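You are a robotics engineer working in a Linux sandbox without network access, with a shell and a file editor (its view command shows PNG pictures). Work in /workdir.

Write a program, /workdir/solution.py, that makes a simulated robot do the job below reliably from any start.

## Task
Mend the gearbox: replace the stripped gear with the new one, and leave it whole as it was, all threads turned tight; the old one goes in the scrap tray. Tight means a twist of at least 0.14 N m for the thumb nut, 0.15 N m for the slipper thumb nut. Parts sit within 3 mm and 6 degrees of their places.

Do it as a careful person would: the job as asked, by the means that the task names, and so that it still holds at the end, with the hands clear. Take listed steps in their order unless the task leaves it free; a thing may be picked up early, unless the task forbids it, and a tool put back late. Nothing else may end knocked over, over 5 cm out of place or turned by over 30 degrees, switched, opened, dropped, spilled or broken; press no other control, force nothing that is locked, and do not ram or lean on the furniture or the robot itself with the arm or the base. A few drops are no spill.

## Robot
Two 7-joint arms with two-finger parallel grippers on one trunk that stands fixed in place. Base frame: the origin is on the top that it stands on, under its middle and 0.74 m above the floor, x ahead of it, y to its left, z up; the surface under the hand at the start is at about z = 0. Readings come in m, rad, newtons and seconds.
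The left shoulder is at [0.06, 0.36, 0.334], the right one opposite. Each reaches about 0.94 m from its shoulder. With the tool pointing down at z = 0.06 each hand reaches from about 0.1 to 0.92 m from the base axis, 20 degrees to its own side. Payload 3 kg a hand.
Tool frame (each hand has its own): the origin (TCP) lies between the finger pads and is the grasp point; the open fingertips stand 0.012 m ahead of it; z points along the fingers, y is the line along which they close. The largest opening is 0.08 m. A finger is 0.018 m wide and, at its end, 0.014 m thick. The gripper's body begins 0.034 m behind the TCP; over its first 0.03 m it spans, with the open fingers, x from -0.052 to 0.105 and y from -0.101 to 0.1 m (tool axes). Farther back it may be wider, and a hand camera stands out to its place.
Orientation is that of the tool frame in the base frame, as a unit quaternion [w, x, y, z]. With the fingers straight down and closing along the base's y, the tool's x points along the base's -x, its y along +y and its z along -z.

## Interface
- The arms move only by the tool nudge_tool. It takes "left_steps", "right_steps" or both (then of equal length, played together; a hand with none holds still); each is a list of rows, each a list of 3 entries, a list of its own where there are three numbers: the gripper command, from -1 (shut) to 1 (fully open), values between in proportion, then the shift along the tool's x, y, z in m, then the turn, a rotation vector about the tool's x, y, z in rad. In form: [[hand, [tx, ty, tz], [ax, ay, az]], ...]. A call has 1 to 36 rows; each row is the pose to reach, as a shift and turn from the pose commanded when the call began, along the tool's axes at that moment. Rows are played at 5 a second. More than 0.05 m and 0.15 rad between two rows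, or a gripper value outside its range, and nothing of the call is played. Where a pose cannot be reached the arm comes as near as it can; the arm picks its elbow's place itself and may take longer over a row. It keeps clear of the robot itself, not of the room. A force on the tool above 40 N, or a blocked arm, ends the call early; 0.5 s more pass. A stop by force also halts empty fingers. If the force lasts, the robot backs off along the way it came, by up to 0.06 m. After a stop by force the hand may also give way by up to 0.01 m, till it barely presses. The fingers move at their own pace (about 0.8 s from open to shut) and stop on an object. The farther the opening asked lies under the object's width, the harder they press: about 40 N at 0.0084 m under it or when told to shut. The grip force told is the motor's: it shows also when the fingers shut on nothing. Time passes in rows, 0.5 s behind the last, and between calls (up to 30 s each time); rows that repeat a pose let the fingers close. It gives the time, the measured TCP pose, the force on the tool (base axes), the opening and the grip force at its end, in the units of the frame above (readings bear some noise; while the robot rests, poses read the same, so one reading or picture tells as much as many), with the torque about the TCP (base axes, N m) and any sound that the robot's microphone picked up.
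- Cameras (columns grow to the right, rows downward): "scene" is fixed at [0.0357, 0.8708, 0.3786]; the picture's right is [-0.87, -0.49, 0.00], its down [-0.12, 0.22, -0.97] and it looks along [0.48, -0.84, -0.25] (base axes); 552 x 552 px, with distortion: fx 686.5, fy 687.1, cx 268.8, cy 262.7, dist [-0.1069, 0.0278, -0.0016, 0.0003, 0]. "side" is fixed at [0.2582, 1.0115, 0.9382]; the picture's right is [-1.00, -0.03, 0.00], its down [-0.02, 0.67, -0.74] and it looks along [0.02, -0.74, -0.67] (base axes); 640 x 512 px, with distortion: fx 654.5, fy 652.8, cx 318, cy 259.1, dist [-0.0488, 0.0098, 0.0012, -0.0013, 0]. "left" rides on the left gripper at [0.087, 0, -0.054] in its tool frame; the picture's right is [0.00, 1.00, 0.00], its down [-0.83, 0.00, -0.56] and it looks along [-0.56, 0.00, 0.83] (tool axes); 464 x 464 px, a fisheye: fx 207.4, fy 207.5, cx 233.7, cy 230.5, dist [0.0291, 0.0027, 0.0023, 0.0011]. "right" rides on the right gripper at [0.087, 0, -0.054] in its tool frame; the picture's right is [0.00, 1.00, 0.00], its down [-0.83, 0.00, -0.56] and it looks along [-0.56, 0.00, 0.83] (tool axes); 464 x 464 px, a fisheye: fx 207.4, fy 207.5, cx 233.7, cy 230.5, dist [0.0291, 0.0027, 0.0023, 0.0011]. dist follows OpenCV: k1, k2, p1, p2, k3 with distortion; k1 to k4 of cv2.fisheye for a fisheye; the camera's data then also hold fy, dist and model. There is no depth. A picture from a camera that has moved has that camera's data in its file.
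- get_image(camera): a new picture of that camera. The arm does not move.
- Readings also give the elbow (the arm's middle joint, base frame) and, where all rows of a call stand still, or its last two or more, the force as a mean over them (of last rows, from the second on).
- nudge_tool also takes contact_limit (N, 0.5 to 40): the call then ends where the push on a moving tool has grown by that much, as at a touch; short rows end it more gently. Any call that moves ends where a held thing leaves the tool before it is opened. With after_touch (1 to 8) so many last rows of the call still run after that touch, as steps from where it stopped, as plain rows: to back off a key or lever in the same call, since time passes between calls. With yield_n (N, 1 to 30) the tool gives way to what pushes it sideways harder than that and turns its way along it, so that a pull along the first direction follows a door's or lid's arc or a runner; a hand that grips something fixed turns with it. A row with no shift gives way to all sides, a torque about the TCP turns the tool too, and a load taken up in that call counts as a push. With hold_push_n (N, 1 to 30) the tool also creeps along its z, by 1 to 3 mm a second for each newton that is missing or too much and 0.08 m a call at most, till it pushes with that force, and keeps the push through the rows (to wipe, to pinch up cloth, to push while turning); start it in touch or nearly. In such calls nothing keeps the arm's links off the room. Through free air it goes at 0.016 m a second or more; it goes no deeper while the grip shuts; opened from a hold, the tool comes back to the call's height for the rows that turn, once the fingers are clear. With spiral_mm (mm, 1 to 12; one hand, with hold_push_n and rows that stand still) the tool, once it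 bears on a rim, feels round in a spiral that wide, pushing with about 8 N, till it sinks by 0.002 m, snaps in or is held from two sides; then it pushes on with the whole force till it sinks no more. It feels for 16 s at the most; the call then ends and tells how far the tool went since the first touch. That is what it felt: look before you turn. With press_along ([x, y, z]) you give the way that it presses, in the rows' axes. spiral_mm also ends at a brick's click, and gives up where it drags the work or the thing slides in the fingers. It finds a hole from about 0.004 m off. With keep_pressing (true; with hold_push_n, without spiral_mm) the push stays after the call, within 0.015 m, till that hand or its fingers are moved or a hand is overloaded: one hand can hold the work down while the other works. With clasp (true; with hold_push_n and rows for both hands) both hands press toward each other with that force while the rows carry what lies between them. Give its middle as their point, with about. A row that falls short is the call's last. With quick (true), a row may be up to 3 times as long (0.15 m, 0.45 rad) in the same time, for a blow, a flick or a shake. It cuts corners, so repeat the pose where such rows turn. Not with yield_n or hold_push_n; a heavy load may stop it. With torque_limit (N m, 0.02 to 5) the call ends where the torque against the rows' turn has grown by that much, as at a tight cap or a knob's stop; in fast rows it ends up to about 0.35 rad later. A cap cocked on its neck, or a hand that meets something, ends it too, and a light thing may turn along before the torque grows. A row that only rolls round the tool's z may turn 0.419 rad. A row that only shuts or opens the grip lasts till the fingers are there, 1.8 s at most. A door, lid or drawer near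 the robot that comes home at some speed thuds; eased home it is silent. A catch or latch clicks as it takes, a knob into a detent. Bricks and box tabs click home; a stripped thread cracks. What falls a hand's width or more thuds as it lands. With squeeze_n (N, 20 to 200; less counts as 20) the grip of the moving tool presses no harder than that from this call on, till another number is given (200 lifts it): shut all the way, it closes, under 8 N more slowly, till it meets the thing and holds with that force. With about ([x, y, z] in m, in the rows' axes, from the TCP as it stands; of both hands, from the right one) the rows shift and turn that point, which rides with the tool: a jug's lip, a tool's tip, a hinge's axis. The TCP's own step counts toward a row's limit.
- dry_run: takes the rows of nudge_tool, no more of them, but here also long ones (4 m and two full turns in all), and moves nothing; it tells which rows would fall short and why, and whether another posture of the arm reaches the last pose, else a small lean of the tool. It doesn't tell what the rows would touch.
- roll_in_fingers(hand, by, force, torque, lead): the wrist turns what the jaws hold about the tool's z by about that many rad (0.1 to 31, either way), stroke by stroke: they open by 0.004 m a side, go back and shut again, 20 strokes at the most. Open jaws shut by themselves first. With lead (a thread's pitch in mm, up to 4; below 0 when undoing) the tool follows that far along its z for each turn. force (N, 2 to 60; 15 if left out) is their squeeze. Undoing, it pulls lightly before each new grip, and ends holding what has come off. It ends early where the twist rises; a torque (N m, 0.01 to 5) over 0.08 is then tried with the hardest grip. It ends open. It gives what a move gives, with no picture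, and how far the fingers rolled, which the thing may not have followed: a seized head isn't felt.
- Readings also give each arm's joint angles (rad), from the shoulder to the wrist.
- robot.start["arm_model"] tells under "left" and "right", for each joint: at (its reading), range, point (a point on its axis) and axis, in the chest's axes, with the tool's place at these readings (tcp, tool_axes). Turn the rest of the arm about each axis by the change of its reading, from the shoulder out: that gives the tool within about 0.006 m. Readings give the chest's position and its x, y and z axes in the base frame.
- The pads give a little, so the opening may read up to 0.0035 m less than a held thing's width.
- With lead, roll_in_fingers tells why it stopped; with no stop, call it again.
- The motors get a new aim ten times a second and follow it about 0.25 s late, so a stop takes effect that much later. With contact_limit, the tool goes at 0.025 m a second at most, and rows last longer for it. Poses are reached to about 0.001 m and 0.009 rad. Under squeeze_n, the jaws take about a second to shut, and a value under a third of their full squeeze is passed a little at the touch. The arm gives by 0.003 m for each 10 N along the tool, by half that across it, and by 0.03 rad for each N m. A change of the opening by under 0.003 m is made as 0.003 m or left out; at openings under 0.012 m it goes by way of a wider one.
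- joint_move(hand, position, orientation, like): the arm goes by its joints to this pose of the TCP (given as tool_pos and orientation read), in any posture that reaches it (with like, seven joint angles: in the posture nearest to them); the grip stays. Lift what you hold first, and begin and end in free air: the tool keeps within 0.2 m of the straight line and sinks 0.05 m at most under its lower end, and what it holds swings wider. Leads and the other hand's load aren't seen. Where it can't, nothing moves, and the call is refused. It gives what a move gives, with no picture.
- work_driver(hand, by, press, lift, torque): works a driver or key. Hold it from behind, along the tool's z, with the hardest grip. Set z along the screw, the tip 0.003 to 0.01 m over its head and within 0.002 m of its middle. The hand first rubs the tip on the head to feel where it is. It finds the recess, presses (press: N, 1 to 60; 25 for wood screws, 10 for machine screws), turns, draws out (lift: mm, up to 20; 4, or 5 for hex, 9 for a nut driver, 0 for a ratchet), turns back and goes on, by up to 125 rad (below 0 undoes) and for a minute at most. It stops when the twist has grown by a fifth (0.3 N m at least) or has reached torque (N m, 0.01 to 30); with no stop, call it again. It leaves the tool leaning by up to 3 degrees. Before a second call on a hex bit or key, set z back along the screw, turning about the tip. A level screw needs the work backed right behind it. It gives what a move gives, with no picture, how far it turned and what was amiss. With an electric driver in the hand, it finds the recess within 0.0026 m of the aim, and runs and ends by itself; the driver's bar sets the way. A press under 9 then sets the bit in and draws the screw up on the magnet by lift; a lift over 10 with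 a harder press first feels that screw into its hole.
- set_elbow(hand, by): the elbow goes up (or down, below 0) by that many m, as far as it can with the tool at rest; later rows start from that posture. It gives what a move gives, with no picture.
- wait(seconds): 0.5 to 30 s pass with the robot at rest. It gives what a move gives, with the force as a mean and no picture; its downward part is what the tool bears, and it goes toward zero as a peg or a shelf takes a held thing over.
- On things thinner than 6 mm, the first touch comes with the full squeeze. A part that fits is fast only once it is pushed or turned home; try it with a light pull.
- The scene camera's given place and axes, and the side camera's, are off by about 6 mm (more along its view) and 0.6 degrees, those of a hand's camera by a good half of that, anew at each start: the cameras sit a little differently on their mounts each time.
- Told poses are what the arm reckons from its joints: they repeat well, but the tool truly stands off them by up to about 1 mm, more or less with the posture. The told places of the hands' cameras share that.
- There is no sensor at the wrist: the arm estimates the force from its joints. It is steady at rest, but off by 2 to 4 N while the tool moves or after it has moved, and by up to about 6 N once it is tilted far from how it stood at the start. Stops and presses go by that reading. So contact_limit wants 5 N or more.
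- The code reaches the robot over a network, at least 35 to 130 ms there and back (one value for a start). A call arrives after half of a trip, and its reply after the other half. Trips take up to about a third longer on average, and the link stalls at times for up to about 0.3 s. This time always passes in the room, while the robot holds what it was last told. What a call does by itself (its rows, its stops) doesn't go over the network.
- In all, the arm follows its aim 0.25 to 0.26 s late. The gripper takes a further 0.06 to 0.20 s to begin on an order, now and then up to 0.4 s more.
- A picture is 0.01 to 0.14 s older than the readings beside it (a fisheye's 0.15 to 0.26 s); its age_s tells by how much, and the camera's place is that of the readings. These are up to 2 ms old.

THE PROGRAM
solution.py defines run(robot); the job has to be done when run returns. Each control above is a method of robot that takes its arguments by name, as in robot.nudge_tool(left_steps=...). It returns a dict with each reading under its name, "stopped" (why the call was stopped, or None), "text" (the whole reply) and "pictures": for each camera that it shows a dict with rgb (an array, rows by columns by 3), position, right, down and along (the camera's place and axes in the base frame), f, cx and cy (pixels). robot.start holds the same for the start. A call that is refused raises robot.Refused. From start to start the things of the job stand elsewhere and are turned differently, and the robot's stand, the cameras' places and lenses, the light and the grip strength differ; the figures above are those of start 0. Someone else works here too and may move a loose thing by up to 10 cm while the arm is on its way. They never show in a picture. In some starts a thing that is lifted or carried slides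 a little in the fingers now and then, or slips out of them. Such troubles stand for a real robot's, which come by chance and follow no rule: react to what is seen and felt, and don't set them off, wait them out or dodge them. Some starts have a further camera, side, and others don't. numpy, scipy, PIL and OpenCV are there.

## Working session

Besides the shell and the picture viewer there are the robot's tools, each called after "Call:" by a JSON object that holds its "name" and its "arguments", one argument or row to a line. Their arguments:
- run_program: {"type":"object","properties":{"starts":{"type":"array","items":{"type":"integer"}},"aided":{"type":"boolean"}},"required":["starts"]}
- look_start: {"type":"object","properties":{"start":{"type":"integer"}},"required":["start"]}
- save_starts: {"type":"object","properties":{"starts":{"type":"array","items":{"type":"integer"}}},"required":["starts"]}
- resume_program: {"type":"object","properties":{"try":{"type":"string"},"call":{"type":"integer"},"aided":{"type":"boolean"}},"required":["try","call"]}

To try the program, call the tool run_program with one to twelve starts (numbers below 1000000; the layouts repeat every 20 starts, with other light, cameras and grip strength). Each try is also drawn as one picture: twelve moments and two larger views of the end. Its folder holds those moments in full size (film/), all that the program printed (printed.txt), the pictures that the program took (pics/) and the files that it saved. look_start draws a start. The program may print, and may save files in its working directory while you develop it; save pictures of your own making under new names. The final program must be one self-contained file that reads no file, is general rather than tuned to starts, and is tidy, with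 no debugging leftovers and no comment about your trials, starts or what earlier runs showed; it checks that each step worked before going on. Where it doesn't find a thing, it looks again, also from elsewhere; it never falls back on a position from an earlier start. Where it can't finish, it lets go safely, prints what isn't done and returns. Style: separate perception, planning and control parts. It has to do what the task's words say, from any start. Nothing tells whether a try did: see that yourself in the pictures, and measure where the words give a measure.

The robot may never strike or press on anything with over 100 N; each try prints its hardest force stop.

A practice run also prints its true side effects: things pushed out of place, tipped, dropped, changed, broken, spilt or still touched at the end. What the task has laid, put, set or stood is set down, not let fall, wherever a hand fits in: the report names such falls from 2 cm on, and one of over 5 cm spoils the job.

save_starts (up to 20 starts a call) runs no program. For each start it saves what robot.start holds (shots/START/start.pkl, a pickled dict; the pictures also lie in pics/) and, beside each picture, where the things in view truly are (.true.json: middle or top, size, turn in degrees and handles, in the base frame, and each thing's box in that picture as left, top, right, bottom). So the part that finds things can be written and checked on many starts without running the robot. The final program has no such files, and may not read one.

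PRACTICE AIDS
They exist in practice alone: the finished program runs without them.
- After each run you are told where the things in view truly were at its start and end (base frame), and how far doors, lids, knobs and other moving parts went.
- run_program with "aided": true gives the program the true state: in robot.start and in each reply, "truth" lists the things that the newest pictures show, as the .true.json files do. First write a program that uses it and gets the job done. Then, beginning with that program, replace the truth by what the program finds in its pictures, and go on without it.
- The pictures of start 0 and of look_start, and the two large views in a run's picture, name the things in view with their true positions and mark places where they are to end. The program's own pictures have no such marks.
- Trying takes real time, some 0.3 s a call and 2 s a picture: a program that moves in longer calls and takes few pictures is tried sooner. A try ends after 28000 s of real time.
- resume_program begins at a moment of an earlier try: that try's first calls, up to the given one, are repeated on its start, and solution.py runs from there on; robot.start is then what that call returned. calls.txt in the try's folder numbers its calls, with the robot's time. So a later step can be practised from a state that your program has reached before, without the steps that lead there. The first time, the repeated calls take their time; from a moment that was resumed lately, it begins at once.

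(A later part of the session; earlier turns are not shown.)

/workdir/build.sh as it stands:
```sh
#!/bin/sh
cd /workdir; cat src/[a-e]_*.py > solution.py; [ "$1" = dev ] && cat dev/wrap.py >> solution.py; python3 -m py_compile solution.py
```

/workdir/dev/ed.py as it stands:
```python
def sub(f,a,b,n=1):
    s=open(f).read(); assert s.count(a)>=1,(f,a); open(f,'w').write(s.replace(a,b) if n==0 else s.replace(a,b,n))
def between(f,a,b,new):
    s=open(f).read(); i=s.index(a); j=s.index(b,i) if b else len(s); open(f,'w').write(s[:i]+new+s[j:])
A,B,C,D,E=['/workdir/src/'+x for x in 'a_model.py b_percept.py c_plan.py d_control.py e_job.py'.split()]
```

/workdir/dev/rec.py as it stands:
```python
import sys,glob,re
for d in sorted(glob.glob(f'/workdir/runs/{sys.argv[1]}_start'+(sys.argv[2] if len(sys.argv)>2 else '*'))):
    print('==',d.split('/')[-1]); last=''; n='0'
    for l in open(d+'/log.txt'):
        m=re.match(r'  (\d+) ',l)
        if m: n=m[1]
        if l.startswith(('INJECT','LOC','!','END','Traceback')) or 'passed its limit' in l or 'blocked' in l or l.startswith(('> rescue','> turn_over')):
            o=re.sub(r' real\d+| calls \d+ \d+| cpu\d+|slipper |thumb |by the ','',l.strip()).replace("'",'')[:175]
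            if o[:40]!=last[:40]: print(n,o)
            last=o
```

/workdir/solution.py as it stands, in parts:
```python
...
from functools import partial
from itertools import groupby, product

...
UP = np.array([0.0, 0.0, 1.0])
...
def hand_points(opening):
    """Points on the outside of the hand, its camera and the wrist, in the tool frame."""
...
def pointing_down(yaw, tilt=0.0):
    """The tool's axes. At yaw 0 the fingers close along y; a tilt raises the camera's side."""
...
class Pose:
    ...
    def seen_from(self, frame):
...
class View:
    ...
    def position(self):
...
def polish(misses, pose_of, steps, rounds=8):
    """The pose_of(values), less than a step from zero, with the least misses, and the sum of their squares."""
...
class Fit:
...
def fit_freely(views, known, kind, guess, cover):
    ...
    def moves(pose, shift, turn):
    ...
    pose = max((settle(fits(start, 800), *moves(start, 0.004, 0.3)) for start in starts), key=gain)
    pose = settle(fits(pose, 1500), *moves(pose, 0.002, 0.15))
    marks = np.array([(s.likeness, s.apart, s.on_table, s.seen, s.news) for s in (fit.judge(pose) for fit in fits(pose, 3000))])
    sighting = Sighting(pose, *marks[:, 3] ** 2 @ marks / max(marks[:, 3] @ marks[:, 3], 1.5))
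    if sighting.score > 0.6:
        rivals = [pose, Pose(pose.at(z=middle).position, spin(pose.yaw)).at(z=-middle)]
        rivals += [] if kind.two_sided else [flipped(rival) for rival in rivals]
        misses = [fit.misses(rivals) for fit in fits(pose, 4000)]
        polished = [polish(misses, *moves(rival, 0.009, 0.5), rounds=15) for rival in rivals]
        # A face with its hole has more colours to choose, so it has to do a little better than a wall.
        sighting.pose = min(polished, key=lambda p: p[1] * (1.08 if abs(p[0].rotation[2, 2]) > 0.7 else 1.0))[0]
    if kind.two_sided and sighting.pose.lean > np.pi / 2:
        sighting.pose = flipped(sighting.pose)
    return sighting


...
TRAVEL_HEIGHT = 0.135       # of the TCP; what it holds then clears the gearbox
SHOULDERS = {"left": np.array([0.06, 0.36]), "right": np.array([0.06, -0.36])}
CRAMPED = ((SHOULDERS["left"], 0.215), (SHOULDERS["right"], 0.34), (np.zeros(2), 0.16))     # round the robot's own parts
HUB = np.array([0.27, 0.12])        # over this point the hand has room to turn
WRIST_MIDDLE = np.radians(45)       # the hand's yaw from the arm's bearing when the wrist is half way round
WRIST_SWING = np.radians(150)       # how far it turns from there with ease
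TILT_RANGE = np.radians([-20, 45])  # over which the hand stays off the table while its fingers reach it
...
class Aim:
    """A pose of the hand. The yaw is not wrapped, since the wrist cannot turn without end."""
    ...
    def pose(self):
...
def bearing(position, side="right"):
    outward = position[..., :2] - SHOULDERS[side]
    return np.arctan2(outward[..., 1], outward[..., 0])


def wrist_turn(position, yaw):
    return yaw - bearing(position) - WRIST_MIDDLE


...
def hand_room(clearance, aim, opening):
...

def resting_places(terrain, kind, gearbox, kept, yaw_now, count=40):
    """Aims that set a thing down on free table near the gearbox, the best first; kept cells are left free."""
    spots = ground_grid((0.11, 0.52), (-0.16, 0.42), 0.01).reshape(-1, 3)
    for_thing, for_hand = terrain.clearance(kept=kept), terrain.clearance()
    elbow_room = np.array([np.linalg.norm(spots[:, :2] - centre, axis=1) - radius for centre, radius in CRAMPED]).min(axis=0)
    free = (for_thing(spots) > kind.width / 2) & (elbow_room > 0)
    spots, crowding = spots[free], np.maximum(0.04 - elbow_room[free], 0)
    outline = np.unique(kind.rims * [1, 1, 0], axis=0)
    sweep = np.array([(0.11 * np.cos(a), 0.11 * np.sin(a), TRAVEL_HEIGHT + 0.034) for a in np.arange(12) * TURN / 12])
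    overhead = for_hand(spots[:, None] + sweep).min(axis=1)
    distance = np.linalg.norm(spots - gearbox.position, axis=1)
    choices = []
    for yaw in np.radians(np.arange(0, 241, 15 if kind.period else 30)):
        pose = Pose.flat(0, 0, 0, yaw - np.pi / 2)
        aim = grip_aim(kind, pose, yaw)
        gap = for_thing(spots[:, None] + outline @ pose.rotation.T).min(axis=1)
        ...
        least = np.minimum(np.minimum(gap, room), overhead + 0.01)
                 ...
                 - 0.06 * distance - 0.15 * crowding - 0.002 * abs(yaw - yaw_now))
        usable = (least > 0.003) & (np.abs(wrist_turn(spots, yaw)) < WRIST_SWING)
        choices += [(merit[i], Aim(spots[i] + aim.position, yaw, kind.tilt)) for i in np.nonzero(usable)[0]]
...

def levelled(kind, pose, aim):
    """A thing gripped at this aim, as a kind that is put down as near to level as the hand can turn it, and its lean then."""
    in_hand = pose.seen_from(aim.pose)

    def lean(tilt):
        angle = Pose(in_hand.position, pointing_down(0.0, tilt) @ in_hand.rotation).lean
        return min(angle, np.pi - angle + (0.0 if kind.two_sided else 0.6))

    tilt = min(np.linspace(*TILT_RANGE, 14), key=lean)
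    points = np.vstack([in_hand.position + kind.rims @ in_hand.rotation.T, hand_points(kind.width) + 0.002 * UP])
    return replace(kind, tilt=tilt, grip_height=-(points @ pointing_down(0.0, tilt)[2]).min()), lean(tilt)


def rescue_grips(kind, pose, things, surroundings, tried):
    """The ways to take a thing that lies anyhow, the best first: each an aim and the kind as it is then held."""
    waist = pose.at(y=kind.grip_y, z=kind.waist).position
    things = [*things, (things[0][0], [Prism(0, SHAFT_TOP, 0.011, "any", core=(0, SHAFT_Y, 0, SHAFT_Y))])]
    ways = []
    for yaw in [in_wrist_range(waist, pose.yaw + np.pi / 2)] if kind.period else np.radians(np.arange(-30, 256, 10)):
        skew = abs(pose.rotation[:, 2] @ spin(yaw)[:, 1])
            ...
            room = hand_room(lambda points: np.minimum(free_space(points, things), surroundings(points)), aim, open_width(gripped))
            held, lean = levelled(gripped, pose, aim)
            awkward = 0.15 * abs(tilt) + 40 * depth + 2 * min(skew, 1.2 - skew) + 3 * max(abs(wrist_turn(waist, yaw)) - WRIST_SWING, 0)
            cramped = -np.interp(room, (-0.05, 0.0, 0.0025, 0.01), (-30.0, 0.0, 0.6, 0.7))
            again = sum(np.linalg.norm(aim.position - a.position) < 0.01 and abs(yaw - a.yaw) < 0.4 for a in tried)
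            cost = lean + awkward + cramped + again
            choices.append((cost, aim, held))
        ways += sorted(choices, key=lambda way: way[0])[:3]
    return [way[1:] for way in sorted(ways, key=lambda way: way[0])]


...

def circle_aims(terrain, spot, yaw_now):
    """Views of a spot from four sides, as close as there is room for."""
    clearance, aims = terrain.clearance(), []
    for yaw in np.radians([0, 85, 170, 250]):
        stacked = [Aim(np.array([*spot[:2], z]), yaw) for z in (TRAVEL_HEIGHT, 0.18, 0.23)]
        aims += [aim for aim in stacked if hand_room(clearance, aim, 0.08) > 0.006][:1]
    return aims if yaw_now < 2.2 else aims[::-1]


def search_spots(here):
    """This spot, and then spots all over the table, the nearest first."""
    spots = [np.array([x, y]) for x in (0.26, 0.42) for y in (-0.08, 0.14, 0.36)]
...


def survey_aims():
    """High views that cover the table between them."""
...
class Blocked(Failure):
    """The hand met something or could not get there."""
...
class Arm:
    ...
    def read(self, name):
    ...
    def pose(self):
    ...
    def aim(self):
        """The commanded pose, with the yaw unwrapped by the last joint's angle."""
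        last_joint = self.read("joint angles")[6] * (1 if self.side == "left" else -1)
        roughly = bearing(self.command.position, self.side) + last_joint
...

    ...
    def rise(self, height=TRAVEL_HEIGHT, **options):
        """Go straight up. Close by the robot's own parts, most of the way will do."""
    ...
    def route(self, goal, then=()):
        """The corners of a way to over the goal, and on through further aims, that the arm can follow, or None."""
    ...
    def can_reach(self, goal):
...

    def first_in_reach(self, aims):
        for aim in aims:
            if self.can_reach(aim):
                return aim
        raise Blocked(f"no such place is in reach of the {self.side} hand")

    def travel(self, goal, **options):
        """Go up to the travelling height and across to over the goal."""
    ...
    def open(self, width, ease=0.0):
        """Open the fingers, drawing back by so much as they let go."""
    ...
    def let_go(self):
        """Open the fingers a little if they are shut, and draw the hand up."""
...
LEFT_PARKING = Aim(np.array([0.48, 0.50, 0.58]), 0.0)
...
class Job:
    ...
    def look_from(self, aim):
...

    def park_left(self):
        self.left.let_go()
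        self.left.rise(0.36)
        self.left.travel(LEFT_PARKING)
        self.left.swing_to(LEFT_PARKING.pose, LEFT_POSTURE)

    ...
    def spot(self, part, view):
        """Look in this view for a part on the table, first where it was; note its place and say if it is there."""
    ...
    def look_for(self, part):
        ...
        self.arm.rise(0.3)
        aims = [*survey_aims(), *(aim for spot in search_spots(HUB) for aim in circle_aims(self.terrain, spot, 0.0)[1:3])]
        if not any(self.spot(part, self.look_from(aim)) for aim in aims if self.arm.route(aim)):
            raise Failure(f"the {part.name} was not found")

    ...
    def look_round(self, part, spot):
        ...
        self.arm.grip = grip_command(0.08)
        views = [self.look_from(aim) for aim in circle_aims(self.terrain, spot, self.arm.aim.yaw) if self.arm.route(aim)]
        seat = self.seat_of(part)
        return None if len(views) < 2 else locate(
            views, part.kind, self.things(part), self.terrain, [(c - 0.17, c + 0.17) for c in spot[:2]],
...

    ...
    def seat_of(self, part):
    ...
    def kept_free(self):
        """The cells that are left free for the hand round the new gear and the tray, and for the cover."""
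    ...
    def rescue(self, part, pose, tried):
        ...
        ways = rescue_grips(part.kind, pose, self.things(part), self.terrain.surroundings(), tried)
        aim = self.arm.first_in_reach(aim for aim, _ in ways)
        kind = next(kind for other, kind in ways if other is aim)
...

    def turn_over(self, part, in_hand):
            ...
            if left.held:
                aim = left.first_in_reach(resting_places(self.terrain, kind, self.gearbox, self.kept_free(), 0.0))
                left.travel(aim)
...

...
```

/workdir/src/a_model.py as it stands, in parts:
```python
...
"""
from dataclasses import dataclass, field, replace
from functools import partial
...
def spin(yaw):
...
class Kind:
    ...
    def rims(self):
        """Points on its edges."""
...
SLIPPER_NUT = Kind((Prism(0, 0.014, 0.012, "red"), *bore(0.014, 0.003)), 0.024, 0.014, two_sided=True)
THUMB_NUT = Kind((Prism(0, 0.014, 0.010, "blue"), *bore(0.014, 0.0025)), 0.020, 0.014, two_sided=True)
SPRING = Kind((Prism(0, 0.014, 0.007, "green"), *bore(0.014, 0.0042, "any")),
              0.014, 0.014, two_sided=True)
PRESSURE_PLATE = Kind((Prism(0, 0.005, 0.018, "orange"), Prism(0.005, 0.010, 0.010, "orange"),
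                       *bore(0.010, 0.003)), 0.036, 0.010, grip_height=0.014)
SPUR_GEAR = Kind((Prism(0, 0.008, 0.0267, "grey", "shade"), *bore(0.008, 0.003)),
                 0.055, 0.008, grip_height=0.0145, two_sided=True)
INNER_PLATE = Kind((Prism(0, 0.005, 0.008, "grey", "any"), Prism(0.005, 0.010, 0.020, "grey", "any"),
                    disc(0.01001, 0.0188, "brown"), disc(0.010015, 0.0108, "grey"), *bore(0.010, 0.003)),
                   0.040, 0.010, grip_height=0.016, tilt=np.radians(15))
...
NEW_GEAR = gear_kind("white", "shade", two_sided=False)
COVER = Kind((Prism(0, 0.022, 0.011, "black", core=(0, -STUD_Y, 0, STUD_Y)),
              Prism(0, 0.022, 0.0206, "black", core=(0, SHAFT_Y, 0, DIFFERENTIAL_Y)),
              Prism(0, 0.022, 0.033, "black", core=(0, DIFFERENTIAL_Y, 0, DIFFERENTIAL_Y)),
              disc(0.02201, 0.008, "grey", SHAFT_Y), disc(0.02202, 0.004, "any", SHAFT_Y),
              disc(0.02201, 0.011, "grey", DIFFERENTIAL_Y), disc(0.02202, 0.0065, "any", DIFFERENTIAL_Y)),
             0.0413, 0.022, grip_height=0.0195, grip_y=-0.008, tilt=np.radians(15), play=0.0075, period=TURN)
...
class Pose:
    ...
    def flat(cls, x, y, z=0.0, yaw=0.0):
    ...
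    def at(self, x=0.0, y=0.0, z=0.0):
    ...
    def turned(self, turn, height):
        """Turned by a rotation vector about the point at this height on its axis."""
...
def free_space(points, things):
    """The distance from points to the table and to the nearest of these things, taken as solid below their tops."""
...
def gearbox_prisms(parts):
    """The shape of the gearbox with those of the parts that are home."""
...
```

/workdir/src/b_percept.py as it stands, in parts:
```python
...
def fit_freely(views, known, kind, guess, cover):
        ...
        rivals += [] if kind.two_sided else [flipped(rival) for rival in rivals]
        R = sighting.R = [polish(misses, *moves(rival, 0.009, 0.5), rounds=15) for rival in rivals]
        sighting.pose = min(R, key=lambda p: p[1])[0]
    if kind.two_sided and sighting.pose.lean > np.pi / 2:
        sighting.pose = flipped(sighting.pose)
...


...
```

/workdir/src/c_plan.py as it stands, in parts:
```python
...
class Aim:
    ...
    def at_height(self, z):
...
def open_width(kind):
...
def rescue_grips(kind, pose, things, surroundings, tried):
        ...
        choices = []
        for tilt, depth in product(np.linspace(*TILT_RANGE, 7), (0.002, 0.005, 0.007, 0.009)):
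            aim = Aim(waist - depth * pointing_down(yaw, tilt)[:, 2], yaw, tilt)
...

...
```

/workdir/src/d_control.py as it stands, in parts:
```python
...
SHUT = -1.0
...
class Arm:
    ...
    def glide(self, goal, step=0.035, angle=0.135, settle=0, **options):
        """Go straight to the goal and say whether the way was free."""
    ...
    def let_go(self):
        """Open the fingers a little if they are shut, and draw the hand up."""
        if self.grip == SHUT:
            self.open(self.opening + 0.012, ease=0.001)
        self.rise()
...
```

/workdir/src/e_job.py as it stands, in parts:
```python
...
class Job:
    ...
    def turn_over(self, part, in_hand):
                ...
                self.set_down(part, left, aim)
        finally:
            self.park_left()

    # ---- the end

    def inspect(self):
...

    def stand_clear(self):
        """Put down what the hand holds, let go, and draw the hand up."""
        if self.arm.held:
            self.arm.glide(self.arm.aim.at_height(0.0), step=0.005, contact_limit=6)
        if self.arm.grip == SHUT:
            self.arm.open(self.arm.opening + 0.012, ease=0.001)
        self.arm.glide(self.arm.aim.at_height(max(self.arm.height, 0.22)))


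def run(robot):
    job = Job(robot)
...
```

```bash
cd /workdir && cat > /tmp/e1.py <<'EOF'
exec(open('/workdir/dev/ed.py').read())
sub(B,"""        R = sighting.R = [polish(misses, *moves(rival, 0.009, 0.5), rounds=15) for rival in rivals]
        sighting.pose = min(R, key=lambda p: p[1])[0]
""","""        polished = [polish(misses, *moves(rival, 0.009, 0.5), rounds=15) for rival in rivals]
        sighting.pose = min(polished, key=lambda p: p[1])[0]
""")
sub(C,'''SHOULDERS = {"left": np.array([0.06, 0.36]), "right": np.array([0.06, -0.36])}
CRAMPED = ((SHOULDERS["left"], 0.215), (SHOULDERS["right"], 0.34), (np.zeros(2), 0.16))     # round the robot's own parts
''','''MIRROR = {"right": 1.0, "left": -1.0}       # the figures below are the right arm's
SHOULDER = (0.06, -0.36)
CRAMPED = ((*SHOULDER, 0.34), (0.06, 0.36, 0.215), (0.0, 0.0, 0.16))    # circles round the robot's own parts
''')
sub(C,'''    outward = position[..., :2] - SHOULDERS[side]
    return np.arctan2(outward[..., 1], outward[..., 0])


def wrist_turn(position, yaw):
    return yaw - bearing(position) - WRIST_MIDDLE
''','''    return np.arctan2(position[..., 1] - MIRROR[side] * SHOULDER[1], position[..., 0] - SHOULDER[0])


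def wrist_turn(position, yaw, side="right"):
    return yaw - bearing(position, side) - MIRROR[side] * WRIST_MIDDLE
''')
sub(C,'def resting_places(terrain, kind, gearbox, kept, yaw_now, count=40):','def resting_places(terrain, kind, gearbox, kept, yaw_now, side="right", count=40):')
sub(C,'''    elbow_room = np.array([np.linalg.norm(spots[:, :2] - centre, axis=1) - radius for centre, radius in CRAMPED]).min(axis=0)
''','''    elbow_room = np.min([np.hypot(spots[:, 0] - x, spots[:, 1] - MIRROR[side] * y) - radius for x, y, radius in CRAMPED], axis=0)
''')
sub(C,'for yaw in np.radians(np.arange(0, 241, 15 if kind.period else 30)):','for yaw in MIRROR[side] * np.radians(np.arange(0, 241, 15 if kind.period else 30)):')
sub(C,'np.abs(wrist_turn(spots, yaw)) < WRIST_SWING','np.abs(wrist_turn(spots, yaw, side)) < WRIST_SWING')
between(C,'def levelled(','def rescue_grips(','''def levelled(kind, pose, aim):
    """A thing gripped at this aim, as a kind that is put down as near to level as the hand can turn it.

    With it comes a measure of how far it then is from coming to rest upright.
    """
    in_hand = pose.seen_from(aim.pose)
    tipping = np.arctan2(kind.width, kind.height) - np.radians(15)

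    def unrest(tilt):
        angle = Pose(in_hand.position, pointing_down(0.0, tilt) @ in_hand.rotation).lean
        off_level = min(angle, np.pi - angle)
        return off_level + 1.2 * (off_level > tipping) + 0.6 * (angle > off_level and not kind.two_sided)

    tilt = min(np.linspace(*TILT_RANGE, 14), key=unrest)
    points = np.vstack([in_hand.position + kind.rims @ in_hand.rotation.T, hand_points(kind.width) + 0.002 * UP])
    return replace(kind, tilt=tilt, grip_height=-(points @ pointing_down(0.0, tilt)[2]).min()), unrest(tilt)


''')
sub(C,'''            held, lean = levelled(gripped, pose, aim)
            awkward = 0.15 * abs(tilt) + 40 * depth + 2 * min(skew, 1.2 - skew) + 3 * max(abs(wrist_turn(waist, yaw)) - WRIST_SWING, 0)
            cramped = -np.interp(room, (-0.05, 0.0, 0.0025, 0.01), (-30.0, 0.0, 0.6, 0.7))
            again = sum(np.linalg.norm(aim.position - a.position) < 0.01 and abs(yaw - a.yaw) < 0.4 for a in tried)
            cost = lean + awkward + cramped + again
            choices.append((cost, aim, held))
''','''            held, unrest = levelled(gripped, pose, aim)
            insecure = (depth / 0.011) ** 2 + 2 * min(skew, 1.2 - skew)
            awkward = 0.15 * abs(tilt) + 3 * max(abs(wrist_turn(waist, yaw)) - WRIST_SWING, 0)
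            cramped = -np.interp(room, (-0.05, 0.0, 0.0015, 0.01), (-25.0, 0.0, 0.4, 0.55))
            again = sum(np.linalg.norm(aim.position - a.position) < 0.01 and abs(yaw - a.yaw) < 0.4 for a in tried)
            choices.append((unrest + insecure + awkward + cramped + again, aim, held))
''')
between(C,'def circle_aims(','def search_spots(','''def circle_aims(terrain, spot, yaw_now):
    """For each of four sides, the views of a spot that there is room for, the closest first."""
    clearance, inward = terrain.clearance(), (HUB - spot[:2]) / max(np.linalg.norm(HUB - spot[:2]), 0.15)
    stations = [np.array([*(spot[:2] + back * inward), TRAVEL_HEIGHT + up])
                for back, up in ((0, 0), (0.05, 0), (0, 0.045), (0.1, 0), (0.1, 0.045), (0.15, 0), (0.15, 0.09))]
    sides = [[Aim(station, yaw) for station in stations if hand_room(clearance, Aim(station, yaw), 0.08) > 0.006]
             for yaw in np.radians([0, 85, 170, 250])]
    return sides if yaw_now < 2.2 else sides[::-1]


''')
sub(D,'last_joint = self.read("joint angles")[6] * (1 if self.side == "left" else -1)','last_joint = -MIRROR[self.side] * self.read("joint angles")[6]')
sub(D,'''    def first_in_reach(self, aims):
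        for aim in aims:
            if self.can_reach(aim):
                return aim
        raise Blocked(f"no such place is in reach of the {self.side} hand")
''','''    def first_in_reach(self, aims, otherwise=Blocked):
        for aim in aims:
            if self.can_reach(aim):
                return aim
        raise otherwise(f"the place is out of the {self.side} hand's reach")
''')
sub(E,'aim = self.arm.first_in_reach(aim for aim, _ in ways)','aim = self.arm.first_in_reach([aim for aim, _ in ways], otherwise=Failure)')
sub(E,'''    def park_left(self):
        self.left.let_go()
        self.left.rise(0.36)
        self.left.travel(LEFT_PARKING)
''','''    def views_round(self, spot):
        """Views of a spot from as many sides as the hand can get to."""
        for aims in circle_aims(self.terrain, spot, self.arm.aim.yaw):
            aim = next(filter(self.arm.route, aims), None)
            if aim is not None:
                yield self.look_from(aim)

    def park_left(self):
        self.left.let_go()
        if self.left.height < 0.2:
            self.left.travel(Aim(np.array([*HUB, TRAVEL_HEIGHT]), self.left.aim.yaw))
        self.left.rise(0.36)
        self.left.travel(LEFT_PARKING)
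''')
sub(E,'''        aims = [*survey_aims(), *(aim for spot in search_spots(HUB) for aim in circle_aims(self.terrain, spot, 0.0)[1:3])]
        if not any(self.spot(part, self.look_from(aim)) for aim in aims if self.arm.route(aim)):
''','''        views = chain(map(self.look_from, filter(self.arm.route, survey_aims())), *map(self.views_round, search_spots(HUB)))
        if not any(self.spot(part, view) for view in views):
''')
sub(E,'''        views = [self.look_from(aim) for aim in circle_aims(self.terrain, spot, self.arm.aim.yaw) if self.arm.route(aim)]
        seat = self.seat_of(part)
''','''        views, seat = list(self.views_round(spot)), self.seat_of(part)
''')
sub(E,'aim = left.first_in_reach(resting_places(self.terrain, kind, self.gearbox, self.kept_free(), 0.0))','aim = left.first_in_reach(resting_places(self.terrain, kind, self.gearbox, self.kept_free(), 0.0, "left"))')
sub(A,'from itertools import groupby, product','from itertools import chain, groupby, product')
EOF
python3 /tmp/e1.py && ./build.sh && grep -n "SHOULDERS" solution.py dev/wrap.py; python3 -m pyflakes solution.py 2>/dev/null; cat runs/019_start10/printed.txt | head -20; ls runs/019_start10 | grep -v pkl
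```

```text
Stopped: the fingers do not hold the part.
Not done: fit the inner slipper plate; fit the spur gear; fit the pressure plate; fit the slipper spring; fit the slipper thumb nut; check the result.
calls.txt
film
film.png
log.txt
pics
printed.txt
solution.py
terrain.pk
```

```bash
cd /workdir && cat > /tmp/e2.py <<'EOF'
exec(open('/workdir/dev/ed.py').read())
sub(E,'''        self.left.let_go()
        if self.left.height < 0.2:
            self.left.travel(Aim(np.array([*HUB, TRAVEL_HEIGHT]), self.left.aim.yaw))
        self.left.rise(0.36)
''','''        self.left.rise(0.36)
''')
sub(E,'''        finally:
            self.park_left()
''','''        finally:
            left.let_go()
            left.travel(Aim(np.array([*HUB, left.height]), left.aim.yaw))
            self.park_left()
''')
sub(D,'''        """Open the fingers a little if they are shut, and draw the hand up."""
        if self.grip == SHUT:
''','''        """Lower what the hand holds until it rests, open the fingers a little, and draw the hand up."""
        if self.held:
            with suppress(Slipped):
                self.glide(self.aim.at_height(0.0), step=0.005, contact_limit=6)
        if self.grip == SHUT:
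''')
between(E,'    def stand_clear(self):','def run(robot):','''    def stand_clear(self):
        with suppress(Failure):
            self.arm.let_go()
            self.arm.rise(0.22)


''')
sub(A,'from dataclasses import','from contextlib import suppress\nfrom dataclasses import')
EOF
python3 /tmp/e2.py && ./build.sh && cat > dev/t18.py <<'EOF'
exec(open('/workdir/dev/t_common.py').read())
G=Pose.flat(0.31,0.165); things=[(G,gearbox_prisms([]))]
far=lambda p:np.ones(len(p))
for name,k in dict(spring=SPRING,nut=THUMB_NUT,red=SLIPPER_NUT,gear=NEW_GEAR,press=PRESSURE_PLATE,inner=INNER_PLATE,spur=SPUR_GEAR,cover=COVER).items():
    for lab,turn in (('side0',np.pi/2*spin(0)[0]),('side50',np.pi/2*spin(0.9)[0]),('flip',np.pi*spin(np.pi/2)[0]),('up',np.zeros(3))):
        if lab.startswith('side') and k.width>2*k.height or (lab=='flip' and k.two_sided): continue
        P=Pose.flat(0.36,-0.05).turned(turn,k.waist); P.position[2]-=(P.position+k.rims@P.rotation.T)[:,2].min()
        t0=time.time(); W=rescue_grips(k,P,things,far,[]); a,h=W[0]
        ih=P.seen_from(a.pose); fin=Pose(ih.position,pointing_down(0,h.tilt)@ih.rotation).lean
        print(name,lab,'yaw%.0f tilt%.0f'%np.degrees([a.yaw,a.tilt]) if 0 else 'yaw %.0f tilt %.0f'%tuple(np.degrees([a.yaw,a.tilt])),'depth %.1f'%(1e3*ih.at(y=k.grip_y,z=k.waist).position[2]),'room %.1f'%(1e3*hand_room(lambda p:free_space(p,things),a,open_width(h))),'-> tilt %.0f lean %.0f gh %.1f'%(np.degrees(h.tilt),np.degrees(fin),1e3*h.grip_height),'%.1fs'%(time.time()-t0))
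EOF
python3 dev/t18.py
```

```text
spring side0 yaw 90 tilt -20 depth 9.0 room 1.1 -> tilt 45 lean 25 gh 16.3 1.5s
spring side50 yaw 40 tilt -20 depth 9.0 room 1.0 -> tilt 45 lean 25 gh 16.3 1.6s
spring up yaw 210 tilt 2 depth 7.0 room 1.7 -> tilt 0 lean 2 gh 14.2 1.5s
nut side0 yaw 90 tilt -9 depth 5.0 room 1.7 -> tilt 45 lean 36 gh 16.3 1.6s
nut side50 yaw 40 tilt -9 depth 5.0 room 1.5 -> tilt 45 lean 36 gh 16.3 1.6s
nut up yaw 210 tilt 2 depth 7.0 room 1.7 -> tilt 0 lean 2 gh 14.3 2.1s
red side0 yaw 90 tilt -20 depth 5.0 room 2.3 -> tilt 45 lean 25 gh 16.3 2.4s
red side50 yaw 40 tilt -20 depth 5.0 room 2.2 -> tilt 45 lean 25 gh 16.3 2.4s
red up yaw 210 tilt 2 depth 7.0 room 1.7 -> tilt 0 lean 2 gh 14.3 2.4s
gear side0 yaw 90 tilt -20 depth 5.0 room 3.0 -> tilt 45 lean 25 gh 16.3 2.7s
gear side50 yaw 40 tilt -20 depth 5.0 room 2.9 -> tilt 45 lean 25 gh 16.3 1.8s
gear flip yaw 210 tilt 2 depth 5.0 room 2.7 -> tilt 0 lean 178 gh 15.2 1.9s
gear up yaw 210 tilt 2 depth 7.0 room 1.7 -> tilt 0 lean 2 gh 14.4 2.3s
press flip yaw 210 tilt 2 depth 7.0 room 2.2 -> tilt 0 lean 178 gh 14.8 1.6s
press up yaw 210 tilt 2 depth 9.0 room -0.8 -> tilt 0 lean 2 gh 14.0 1.8s
inner flip yaw 210 tilt 2 depth 9.0 room -0.8 -> tilt 0 lean 178 gh 14.0 1.6s
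inner up yaw 210 tilt 2 depth 7.0 room 2.2 -> tilt 0 lean 2 gh 14.7 1.6s
spur up yaw 210 tilt 2 depth 9.0 room 0.7 -> tilt 0 lean 2 gh 14.0 2.3s
cover side0 yaw 90 tilt -20 depth 2.0 room 65.5 -> tilt 45 lean 25 gh 44.3 0.1s
cover side50 yaw 128 tilt 2 depth 2.0 room 42.3 -> tilt -20 lean 90 gh 71.0 0.2s
cover flip yaw 90 tilt 2 depth 5.0 room 3.7 -> tilt 0 lean 178 gh 18.3 0.2s
cover up yaw 90 tilt 2 depth 5.0 room 3.7 -> tilt 0 lean 2 gh 18.3 0.2s
```

```bash
cd /workdir && sed -i 's/(0.002, 0.005, 0.007, 0.009))/(0.002, 0.005, 0.007, 0.009, 0.0105))/' src/c_plan.py && python3 dev/t18.py | grep -E "press|inner|spur" && ./build.sh dev
```

```text
press flip yaw 210 tilt 2 depth 7.0 room 2.2 -> tilt 0 lean 178 gh 14.8 2.1s
press up yaw 210 tilt 2 depth 10.5 room 0.7 -> tilt 0 lean 2 gh 14.0 2.3s
inner flip yaw 210 tilt 2 depth 10.5 room 0.7 -> tilt 0 lean 178 gh 14.0 3.1s
inner up yaw 210 tilt 2 depth 7.0 room 2.2 -> tilt 0 lean 2 gh 14.7 3.1s
spur up yaw 210 tilt 2 depth 9.0 room 0.7 -> tilt 0 lean 2 gh 14.0 2.8s
```

Call:
{"name": "run_program", "arguments": {
  "starts": [109,110,114,115],
  "aided": true
}}

```text
start 109: the program ran to its end; ended at 813 s after 1483 calls; force stops 0; side effects: none; picture: runs/025_start109/film.png
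truly, at the start (base frame, m): differential gear middle [0.26, 0.194, 0.034], turned -90.0 degrees; new gear middle [0.204, 0.003, 0.009], turned 83.0 degrees; gear cover middle [0.26, 0.165, 0.037], turned -90.0 degrees; slipper spur gear middle [0.26, 0.131, 0.062], turned -90.0 degrees; pressure plate middle [0.26, 0.131, 0.071], turned -90.0 degrees; slipper spring middle [0.26, 0.131, 0.083], turned -90.0 degrees; thumb nut middle [0.26, 0.24, 0.055], turned -90.0 degrees; thumb nut middle [0.26, 0.09, 0.055], turned -90.0 degrees; slipper thumb nut middle [0.26, 0.131, 0.097], turned -90.0 degrees; scrap tray top [0.096, 0.164, 0.004], turned 64.0 degrees; gearbox leaflet middle [0.516, 0.19, 0.133], turned -86.0 degrees; orange t-shirt middle [0.551, 0.59, 0.039], its own corners (two of the hem, then the upper outer ends) [[0.631, 0.586, 0.006], [0.556, 0.567, 0.005], [0.534, 0.689, 0.005], [0.612, 0.517, 0.007]], the middle of its top edge [0.461, 0.643, 0.005], 17% lying open; laundry tub middle [0.56, 0.6, 0.045], turned -90.0 degrees
truly, at the end (base frame, m): differential gear middle [0.26, 0.194, 0.034], turned -90.0 degrees; new gear middle [0.204, 0.003, 0.009], turned 83.0 degrees; gear cover middle [0.26, 0.165, 0.037], turned -90.0 degrees; inner slipper plate middle [0.26, 0.131, 0.053], turned -90.0 degrees; slipper spur gear middle [0.26, 0.131, 0.062], turned -90.0 degrees; pressure plate middle [0.26, 0.131, 0.071], turned -91.0 degrees; slipper spring middle [0.056, -0.015, 0.007], turned 85.0 degrees; thumb nut middle [0.26, 0.24, 0.055], turned -90.0 degrees; thumb nut middle [0.26, 0.09, 0.055], turned -90.0 degrees; slipper thumb nut middle [0.29, 0.32, 0.007], turned -12.0 degrees; scrap tray top [0.096, 0.164, 0.004], turned 64.0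 degrees; scrap tray middle [0.096, 0.164, 0.011], turned 64.0 degrees; white lead middle [0.195, -0.194, 0.003]; white plug middle [0.173, -0.268, 0.006], turned -137.0 degrees; black lead middle [0.285, -0.194, 0.003]; red lead middle [0.375, -0.194, 0.003]
Stopped: the slipper spring could not be set upright.
Not done: take off the slipper spring; take off the pressure plate; take off the spur gear; take off the inner slipper plate; take off the thumb nut by the differential; take off the thumb nut by the slipper; take off the gear cover; put the stripped gear in the scrap tray; fit the new gear; fit the gear cover; fit the thumb nut by the slipper; fit the thumb nut by the differential; fit the inner slipper plate; fit the spur gear; fit the pressure plate; fit the slipper spring; fit the slipper thumb nut; check the result.

start 110: the program ran to its end; ended at 966 s after 510 calls; force stops 0; side effects: none; picture: runs/025_start110/film.png
truly, at the start (base frame, m): differential gear middle [0.31, 0.244, 0.034], turned -90.0 degrees; new gear middle [0.199, 0.076, 0.009], turned -8.0 degrees; gear cover middle [0.31, 0.215, 0.037], turned -90.0 degrees; slipper spur gear middle [0.31, 0.181, 0.062], turned -90.0 degrees; pressure plate middle [0.31, 0.181, 0.071], turned -90.0 degrees; slipper spring middle [0.31, 0.181, 0.083], turned -90.0 degrees; thumb nut middle [0.31, 0.29, 0.055], turned -90.0 degrees; thumb nut middle [0.31, 0.14, 0.055], turned -90.0 degrees; slipper thumb nut middle [0.31, 0.181, 0.097], turned -90.0 degrees; scrap tray top [0.369, -0.019, 0.004], turned 96.0 degrees; gearbox leaflet middle [0.609, 0.206, 0.133], turned -91.0 degrees; scrap tray middle [0.369, -0.019, 0.011], turned 96.0 degrees; orange t-shirt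 middle [0.601, 0.64, 0.039], its own corners (two of the hem, then the upper outer ends) [[0.681, 0.636, 0.006], [0.606, 0.617, 0.005], [0.584, 0.739, 0.005], [0.662, 0.567, 0.007]], the middle of its top edge [0.511, 0.693, 0.005], 17% lying open; red lead middle [0.425, -0.144, 0.003]; laundry tub middle [0.61, 0.65, 0.045], turned -90.0 degrees; black lead middle [0.335, -0.144, 0.003]
truly, at the end (base frame, m): differential gear middle [0.31, 0.244, 0.034], turned -90.0 degrees; new gear middle [0.31, 0.204, 0.031], turned 82.0 degrees; gear cover middle [0.31, 0.215, 0.037], turned -90.0 degrees; slipper spur gear middle [0.31, 0.181, 0.062], turned -90.0 degrees; pressure plate middle [0.31, 0.181, 0.071], turned -60.0 degrees; slipper spring middle [0.31, 0.18, 0.083], turned -90.0 degrees; thumb nut middle [0.31, 0.29, 0.055], turned 98.0 degrees; thumb nut middle [0.31, 0.14, 0.055], turned -100.0 degrees; slipper thumb nut middle [0.31, 0.181, 0.097], turned 14.0 degrees; stripped gear middle [0.369, -0.019, 0.013], turned -154.0 degrees; scrap tray top [0.369, -0.019, 0.004], turned 96.0 degrees; scrap tray middle [0.369, -0.019, 0.011], turned 96.0 degrees; black lead middle [0.335, -0.144, 0.003]; red lead middle [0.425, -0.144, 0.003]; white lead middle [0.245, -0.144, 0.003]; black plug middle [0.357, -0.22, 0.006], turned -179.0 degrees
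The gearbox is mended and the stripped gear is in the scrap tray.

start 114: the program ran to its end; ended at 1001 s after 528 calls; force stops 0; side effects: none; picture: runs/025_start114/film.png
truly, at the start (base frame, m): differential gear middle [0.31, 0.194, 0.034], turned -90.0 degrees; new gear middle [0.192, -0.068, 0.009], turned -123.0 degrees; gear cover middle [0.31, 0.165, 0.037], turned -90.0 degrees; slipper spur gear middle [0.31, 0.131, 0.062], turned -90.0 degrees; pressure plate middle [0.31, 0.131, 0.071], turned -90.0 degrees; slipper spring middle [0.31, 0.131, 0.083], turned -90.0 degrees; thumb nut middle [0.31, 0.24, 0.055], turned -90.0 degrees; thumb nut middle [0.31, 0.09, 0.055], turned -90.0 degrees; slipper thumb nut middle [0.31, 0.131, 0.097], turned -90.0 degrees; scrap tray top [0.417, -0.06, 0.004], turned -51.0 degrees; gearbox leaflet middle [0.601, 0.106, 0.133], turned -90.0 degrees; scrap tray middle [0.417, -0.06, 0.011], turned -51.0 degrees; red lead middle [0.425, -0.194, 0.003]; red plug middle [0.447, -0.27, 0.006], turned -179.0 degrees; orange t-shirt middle [0.601, 0.59, 0.039], its own corners (two of the hem, then the upper outer ends) [[0.682, 0.585, 0.006], [0.606, 0.567, 0.005], [0.585, 0.688, 0.005], [0.662, 0.517, 0.007]], the middle of its top edge [0.511, 0.643, 0.005], 17% lying open; red plug middle [0.403, -0.27, 0.006], turned -179.0 degrees
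truly, at the end (base frame, m): differential gear middle [0.31, 0.194, 0.034], turned -90.0 degrees; new gear middle [0.31, 0.154, 0.031], turned -78.0 degrees; gear cover middle [0.31, 0.165, 0.037], turned -90.0 degrees; slipper spur gear middle [0.31, 0.131, 0.062], turned -89.0 degrees; pressure plate middle [0.31, 0.131, 0.071], turned -74.0 degrees; slipper spring middle [0.311, 0.129, 0.083], turned -91.0 degrees; thumb nut middle [0.31, 0.24, 0.055], turned 67.0 degrees; thumb nut middle [0.31, 0.09, 0.055], turned -141.0 degrees; slipper thumb nut middle [0.31, 0.131, 0.097], turned 93.0 degrees; stripped gear middle [0.419, -0.062, 0.013], turned -142.0 degrees; scrap tray top [0.417, -0.06, 0.004], turned -51.0 degrees; scrap tray middle [0.417, -0.06, 0.011], turned -51.0 degrees; red lead middle [0.425, -0.194, 0.003]; black lead middle [0.335, -0.194, 0.003]; gearbox leaflet middle [0.601, 0.106, 0.133], turned -90.0 degrees; red plug middle [0.403, -0.27, 0.006], turned -179.0 degrees
The gearbox is mended and the stripped gear is in the scrap tray.

start 115: the program ran to its end; ended at 1044 s after 549 calls; force stops 0; side effects: none; picture: runs/025_start115/film.png
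truly, at the start (base frame, m): differential gear middle [0.31, 0.244, 0.034], turned -90.0 degrees; new gear middle [0.171, -0.006, 0.009], turned -45.0 degrees; gear cover middle [0.31, 0.215, 0.037], turned -90.0 degrees; slipper spur gear middle [0.31, 0.181, 0.062], turned -90.0 degrees; pressure plate middle [0.31, 0.181, 0.071], turned -90.0 degrees; slipper spring middle [0.31, 0.181, 0.083], turned -90.0 degrees; thumb nut middle [0.31, 0.29, 0.055], turned -90.0 degrees; thumb nut middle [0.31, 0.14, 0.055], turned -90.0 degrees; slipper thumb nut middle [0.31, 0.181, 0.097], turned -90.0 degrees; scrap tray top [0.286, -0.009, 0.004], turned 157.0 degrees; gearbox leaflet middle [0.532, 0.205, 0.133], turned -74.0 degrees; orange t-shirt middle [0.601, 0.64, 0.039], its own corners (two of the hem, then the upper outer ends) [[0.681, 0.636, 0.006], [0.606, 0.617, 0.005], [0.584, 0.739, 0.005], [0.662, 0.567, 0.007]], the middle of its top edge [0.511, 0.693, 0.005], 17% lying open; scrap tray middle [0.286, -0.009, 0.011], turned 157.0 degrees; laundry tub middle [0.61, 0.65, 0.045], turned -90.0 degrees; red lead middle [0.425, -0.144, 0.003]; black lead middle [0.335, -0.144, 0.003]
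truly, at the end (base frame, m): differential gear middle [0.31, 0.244, 0.034], turned -90.0 degrees; new gear middle [0.31, 0.204, 0.031], turned 1.0 degrees; gear cover middle [0.31, 0.215, 0.037], turned -90.0 degrees; slipper spur gear middle [0.31, 0.181, 0.062], turned -121.0 degrees; pressure plate middle [0.31, 0.181, 0.071], turned -104.0 degrees; slipper spring middle [0.311, 0.18, 0.083], turned -113.0 degrees; thumb nut middle [0.31, 0.29, 0.055], turned -58.0 degrees; thumb nut middle [0.31, 0.14, 0.055], turned -122.0 degrees; slipper thumb nut middle [0.31, 0.181, 0.097], turned 99.0 degrees; stripped gear middle [0.286, -0.01, 0.013], turned -93.0 degrees; scrap tray top [0.286, -0.009, 0.004], turned 157.0 degrees; scrap tray middle [0.286, -0.009, 0.011], turned 157.0 degrees; white lead middle [0.245, -0.144, 0.003]; black lead middle [0.335, -0.144, 0.003]; red lead middle [0.425, -0.144, 0.003]; white plug middle [0.267, -0.218, 0.006], turned -148.0 degrees
The gearbox is mended and the stripped gear is in the scrap tray.
```

```bash
cd /workdir; python3 dev/rec.py 025 109; python3 dev/sum.py 025 | cut -c1-220 | grep -v "spring |" | head -60
```

```text
== 025_start109
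69 !  set_aside spring Slipped the fingers do not hold the part
86 LOC spring at (170.2,69.4) -> ((55.1,-15.4,8.5), 90) truth {((0.056, -0.015, 0.007), 90)}
102 LOC spring at (48.1,-15.4) -> ((56.6,-14.9,9.3), 87) truth {((0.056, -0.015, 0.007), 90)}
102 > rescue spring t166
164 !  rescue spring Slipped the fingers missed the spring
184 LOC spring at (64.4,-15.2) -> ((55.4,-14.7,8.0), 85) truth {((0.056, -0.015, 0.007), 90)}
184 > rescue spring t219
284 !  rescue spring Slipped the fingers missed the spring
304 LOC spring at (61.0,-16.5) -> ((56.0,-14.8,8.4), 85) truth {((0.056, -0.015, 0.007), 90)}
304 > rescue spring t281
394 !  rescue spring Slipped the fingers missed the spring
414 LOC spring at (63.8,-16.0) -> ((56.3,-14.5,8.9), 87) truth {((0.056, -0.015, 0.007), 90)}
414 > rescue spring t344
520 !  rescue spring Slipped the fingers missed the spring
540 LOC spring at (64.5,-15.8) -> ((55.5,-14.8,8.0), 84) truth {((0.056, -0.015, 0.007), 90)}
540 > rescue spring t409
672 !  rescue spring Slipped the fingers missed the spring
692 LOC spring at (61.5,-16.3) -> ((55.9,-14.8,8.3), 83) truth {((0.056, -0.015, 0.007), 90)}
692 > rescue spring t482
820 !  rescue spring Slipped the fingers missed the spring
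840 LOC spring at (60.5,-15.9) -> ((56.0,-14.8,8.6), 84) truth {((0.056, -0.015, 0.007), 90)}
840 > rescue spring t551
970 !  rescue spring Slipped the fingers missed the spring
990 LOC spring at (64.4,-16.1) -> ((55.4,-15.1,7.7), 85) truth {((0.056, -0.015, 0.007), 90)}
990 > rescue spring t616
1138 !  rescue spring Slipped the fingers missed the spring
1158 LOC spring at (61.2,-16.4) -> ((56.3,-14.5,8.9), 86) truth {((0.056, -0.015, 0.007), 90)}
1158 > rescue spring t687
1302 !  rescue spring Slipped the fingers missed the spring
1322 LOC spring at (65.9,-16.6) -> ((55.3,-15.2,7.7), 85) truth {((0.056, -0.015, 0.007), 90)}
1322 > rescue spring t756
1480 !  rescue spring Slipped the fingers missed the spring
1480 !  recover spring Failure the spring could not be set upright
1483 END t813
== 025_start109 END t813 real2615 | ['gearbox (260.4,165.3,0.0) 0.20098574779153291 mount (-3.6,-1.4,1.8,8.6,-1.5,3.2)']
   set_aside slipper spring t126 | 69 t129.5 r 10 (170.5,69.5,135.1) y30 F [-0.1, 0.0, 1.0] Tz 0.12 op 0.0 g 32.8  STOP row 9 : the held thing left the tool {'heard': 'thud'}
   set_aside slipper spring t126 | !  set_aside slipper spring Slipped the fingers do not hold the part
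   rescue slipper spring t166 | !  rescue slipper spring Slipped the fingers missed the slipper spring
   rescue slipper spring t219 | !  rescue slipper spring Slipped the fingers missed the slipper spring
   rescue slipper spring t281 | !  rescue slipper spring Slipped the fingers missed the slipper spring
   rescue slipper spring t344 | !  rescue slipper spring Slipped the fingers missed the slipper spring
   rescue slipper spring t409 | !  rescue slipper spring Slipped the fingers missed the slipper spring
   rescue slipper spring t482 | !  rescue slipper spring Slipped the fingers missed the slipper spring
   rescue slipper spring t551 | !  rescue slipper spring Slipped the fingers missed the slipper spring
   rescue slipper spring t616 | !  rescue slipper spring Slipped the fingers missed the slipper spring
   rescue slipper spring t687 | !  rescue slipper spring Slipped the fingers missed the slipper spring
   rescue slipper spring t756 | !  rescue slipper spring Slipped the fingers missed the slipper spring
   rescue slipper spring t756 | !  recover slipper spring Failure the slipper spring could not be set upright
== 025_start110 END t966 real1673 | ['gearbox (309.7,215.3,0.0) 0.3558961642117166 mount (2.2,0.3,-1.7,-4.5,-2.7,0.4)']
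   fit slipper spring t806 | home L0.58 A1.00 S1.00
== 025_start114 END t1000 real1709 | ['gearbox (310.0,164.9,0.0) 0.16277893180072808 mount (-0.2,1.7,3.0,-0.5,-5.5,7.9)']
== 025_start115 END t1044 real1765 | ['gearbox (310.2,214.9,0.0) 0.2255229206645135 mount (1.6,3.9,1.6,4.4,-3.9,-0.5)']
   set_aside gear cover t384 | 204 pic  INHAND gear cover tool(-6.3,0.5,14.9) tilt 5 yaw 60.0
   pick_up thumb nut by the differential t628 | !  pick_up thumb nut by the differential Slipped the fingers do not hold the part
   fit slipper spring t903 | home L0.59 A1.00 S1.00
```

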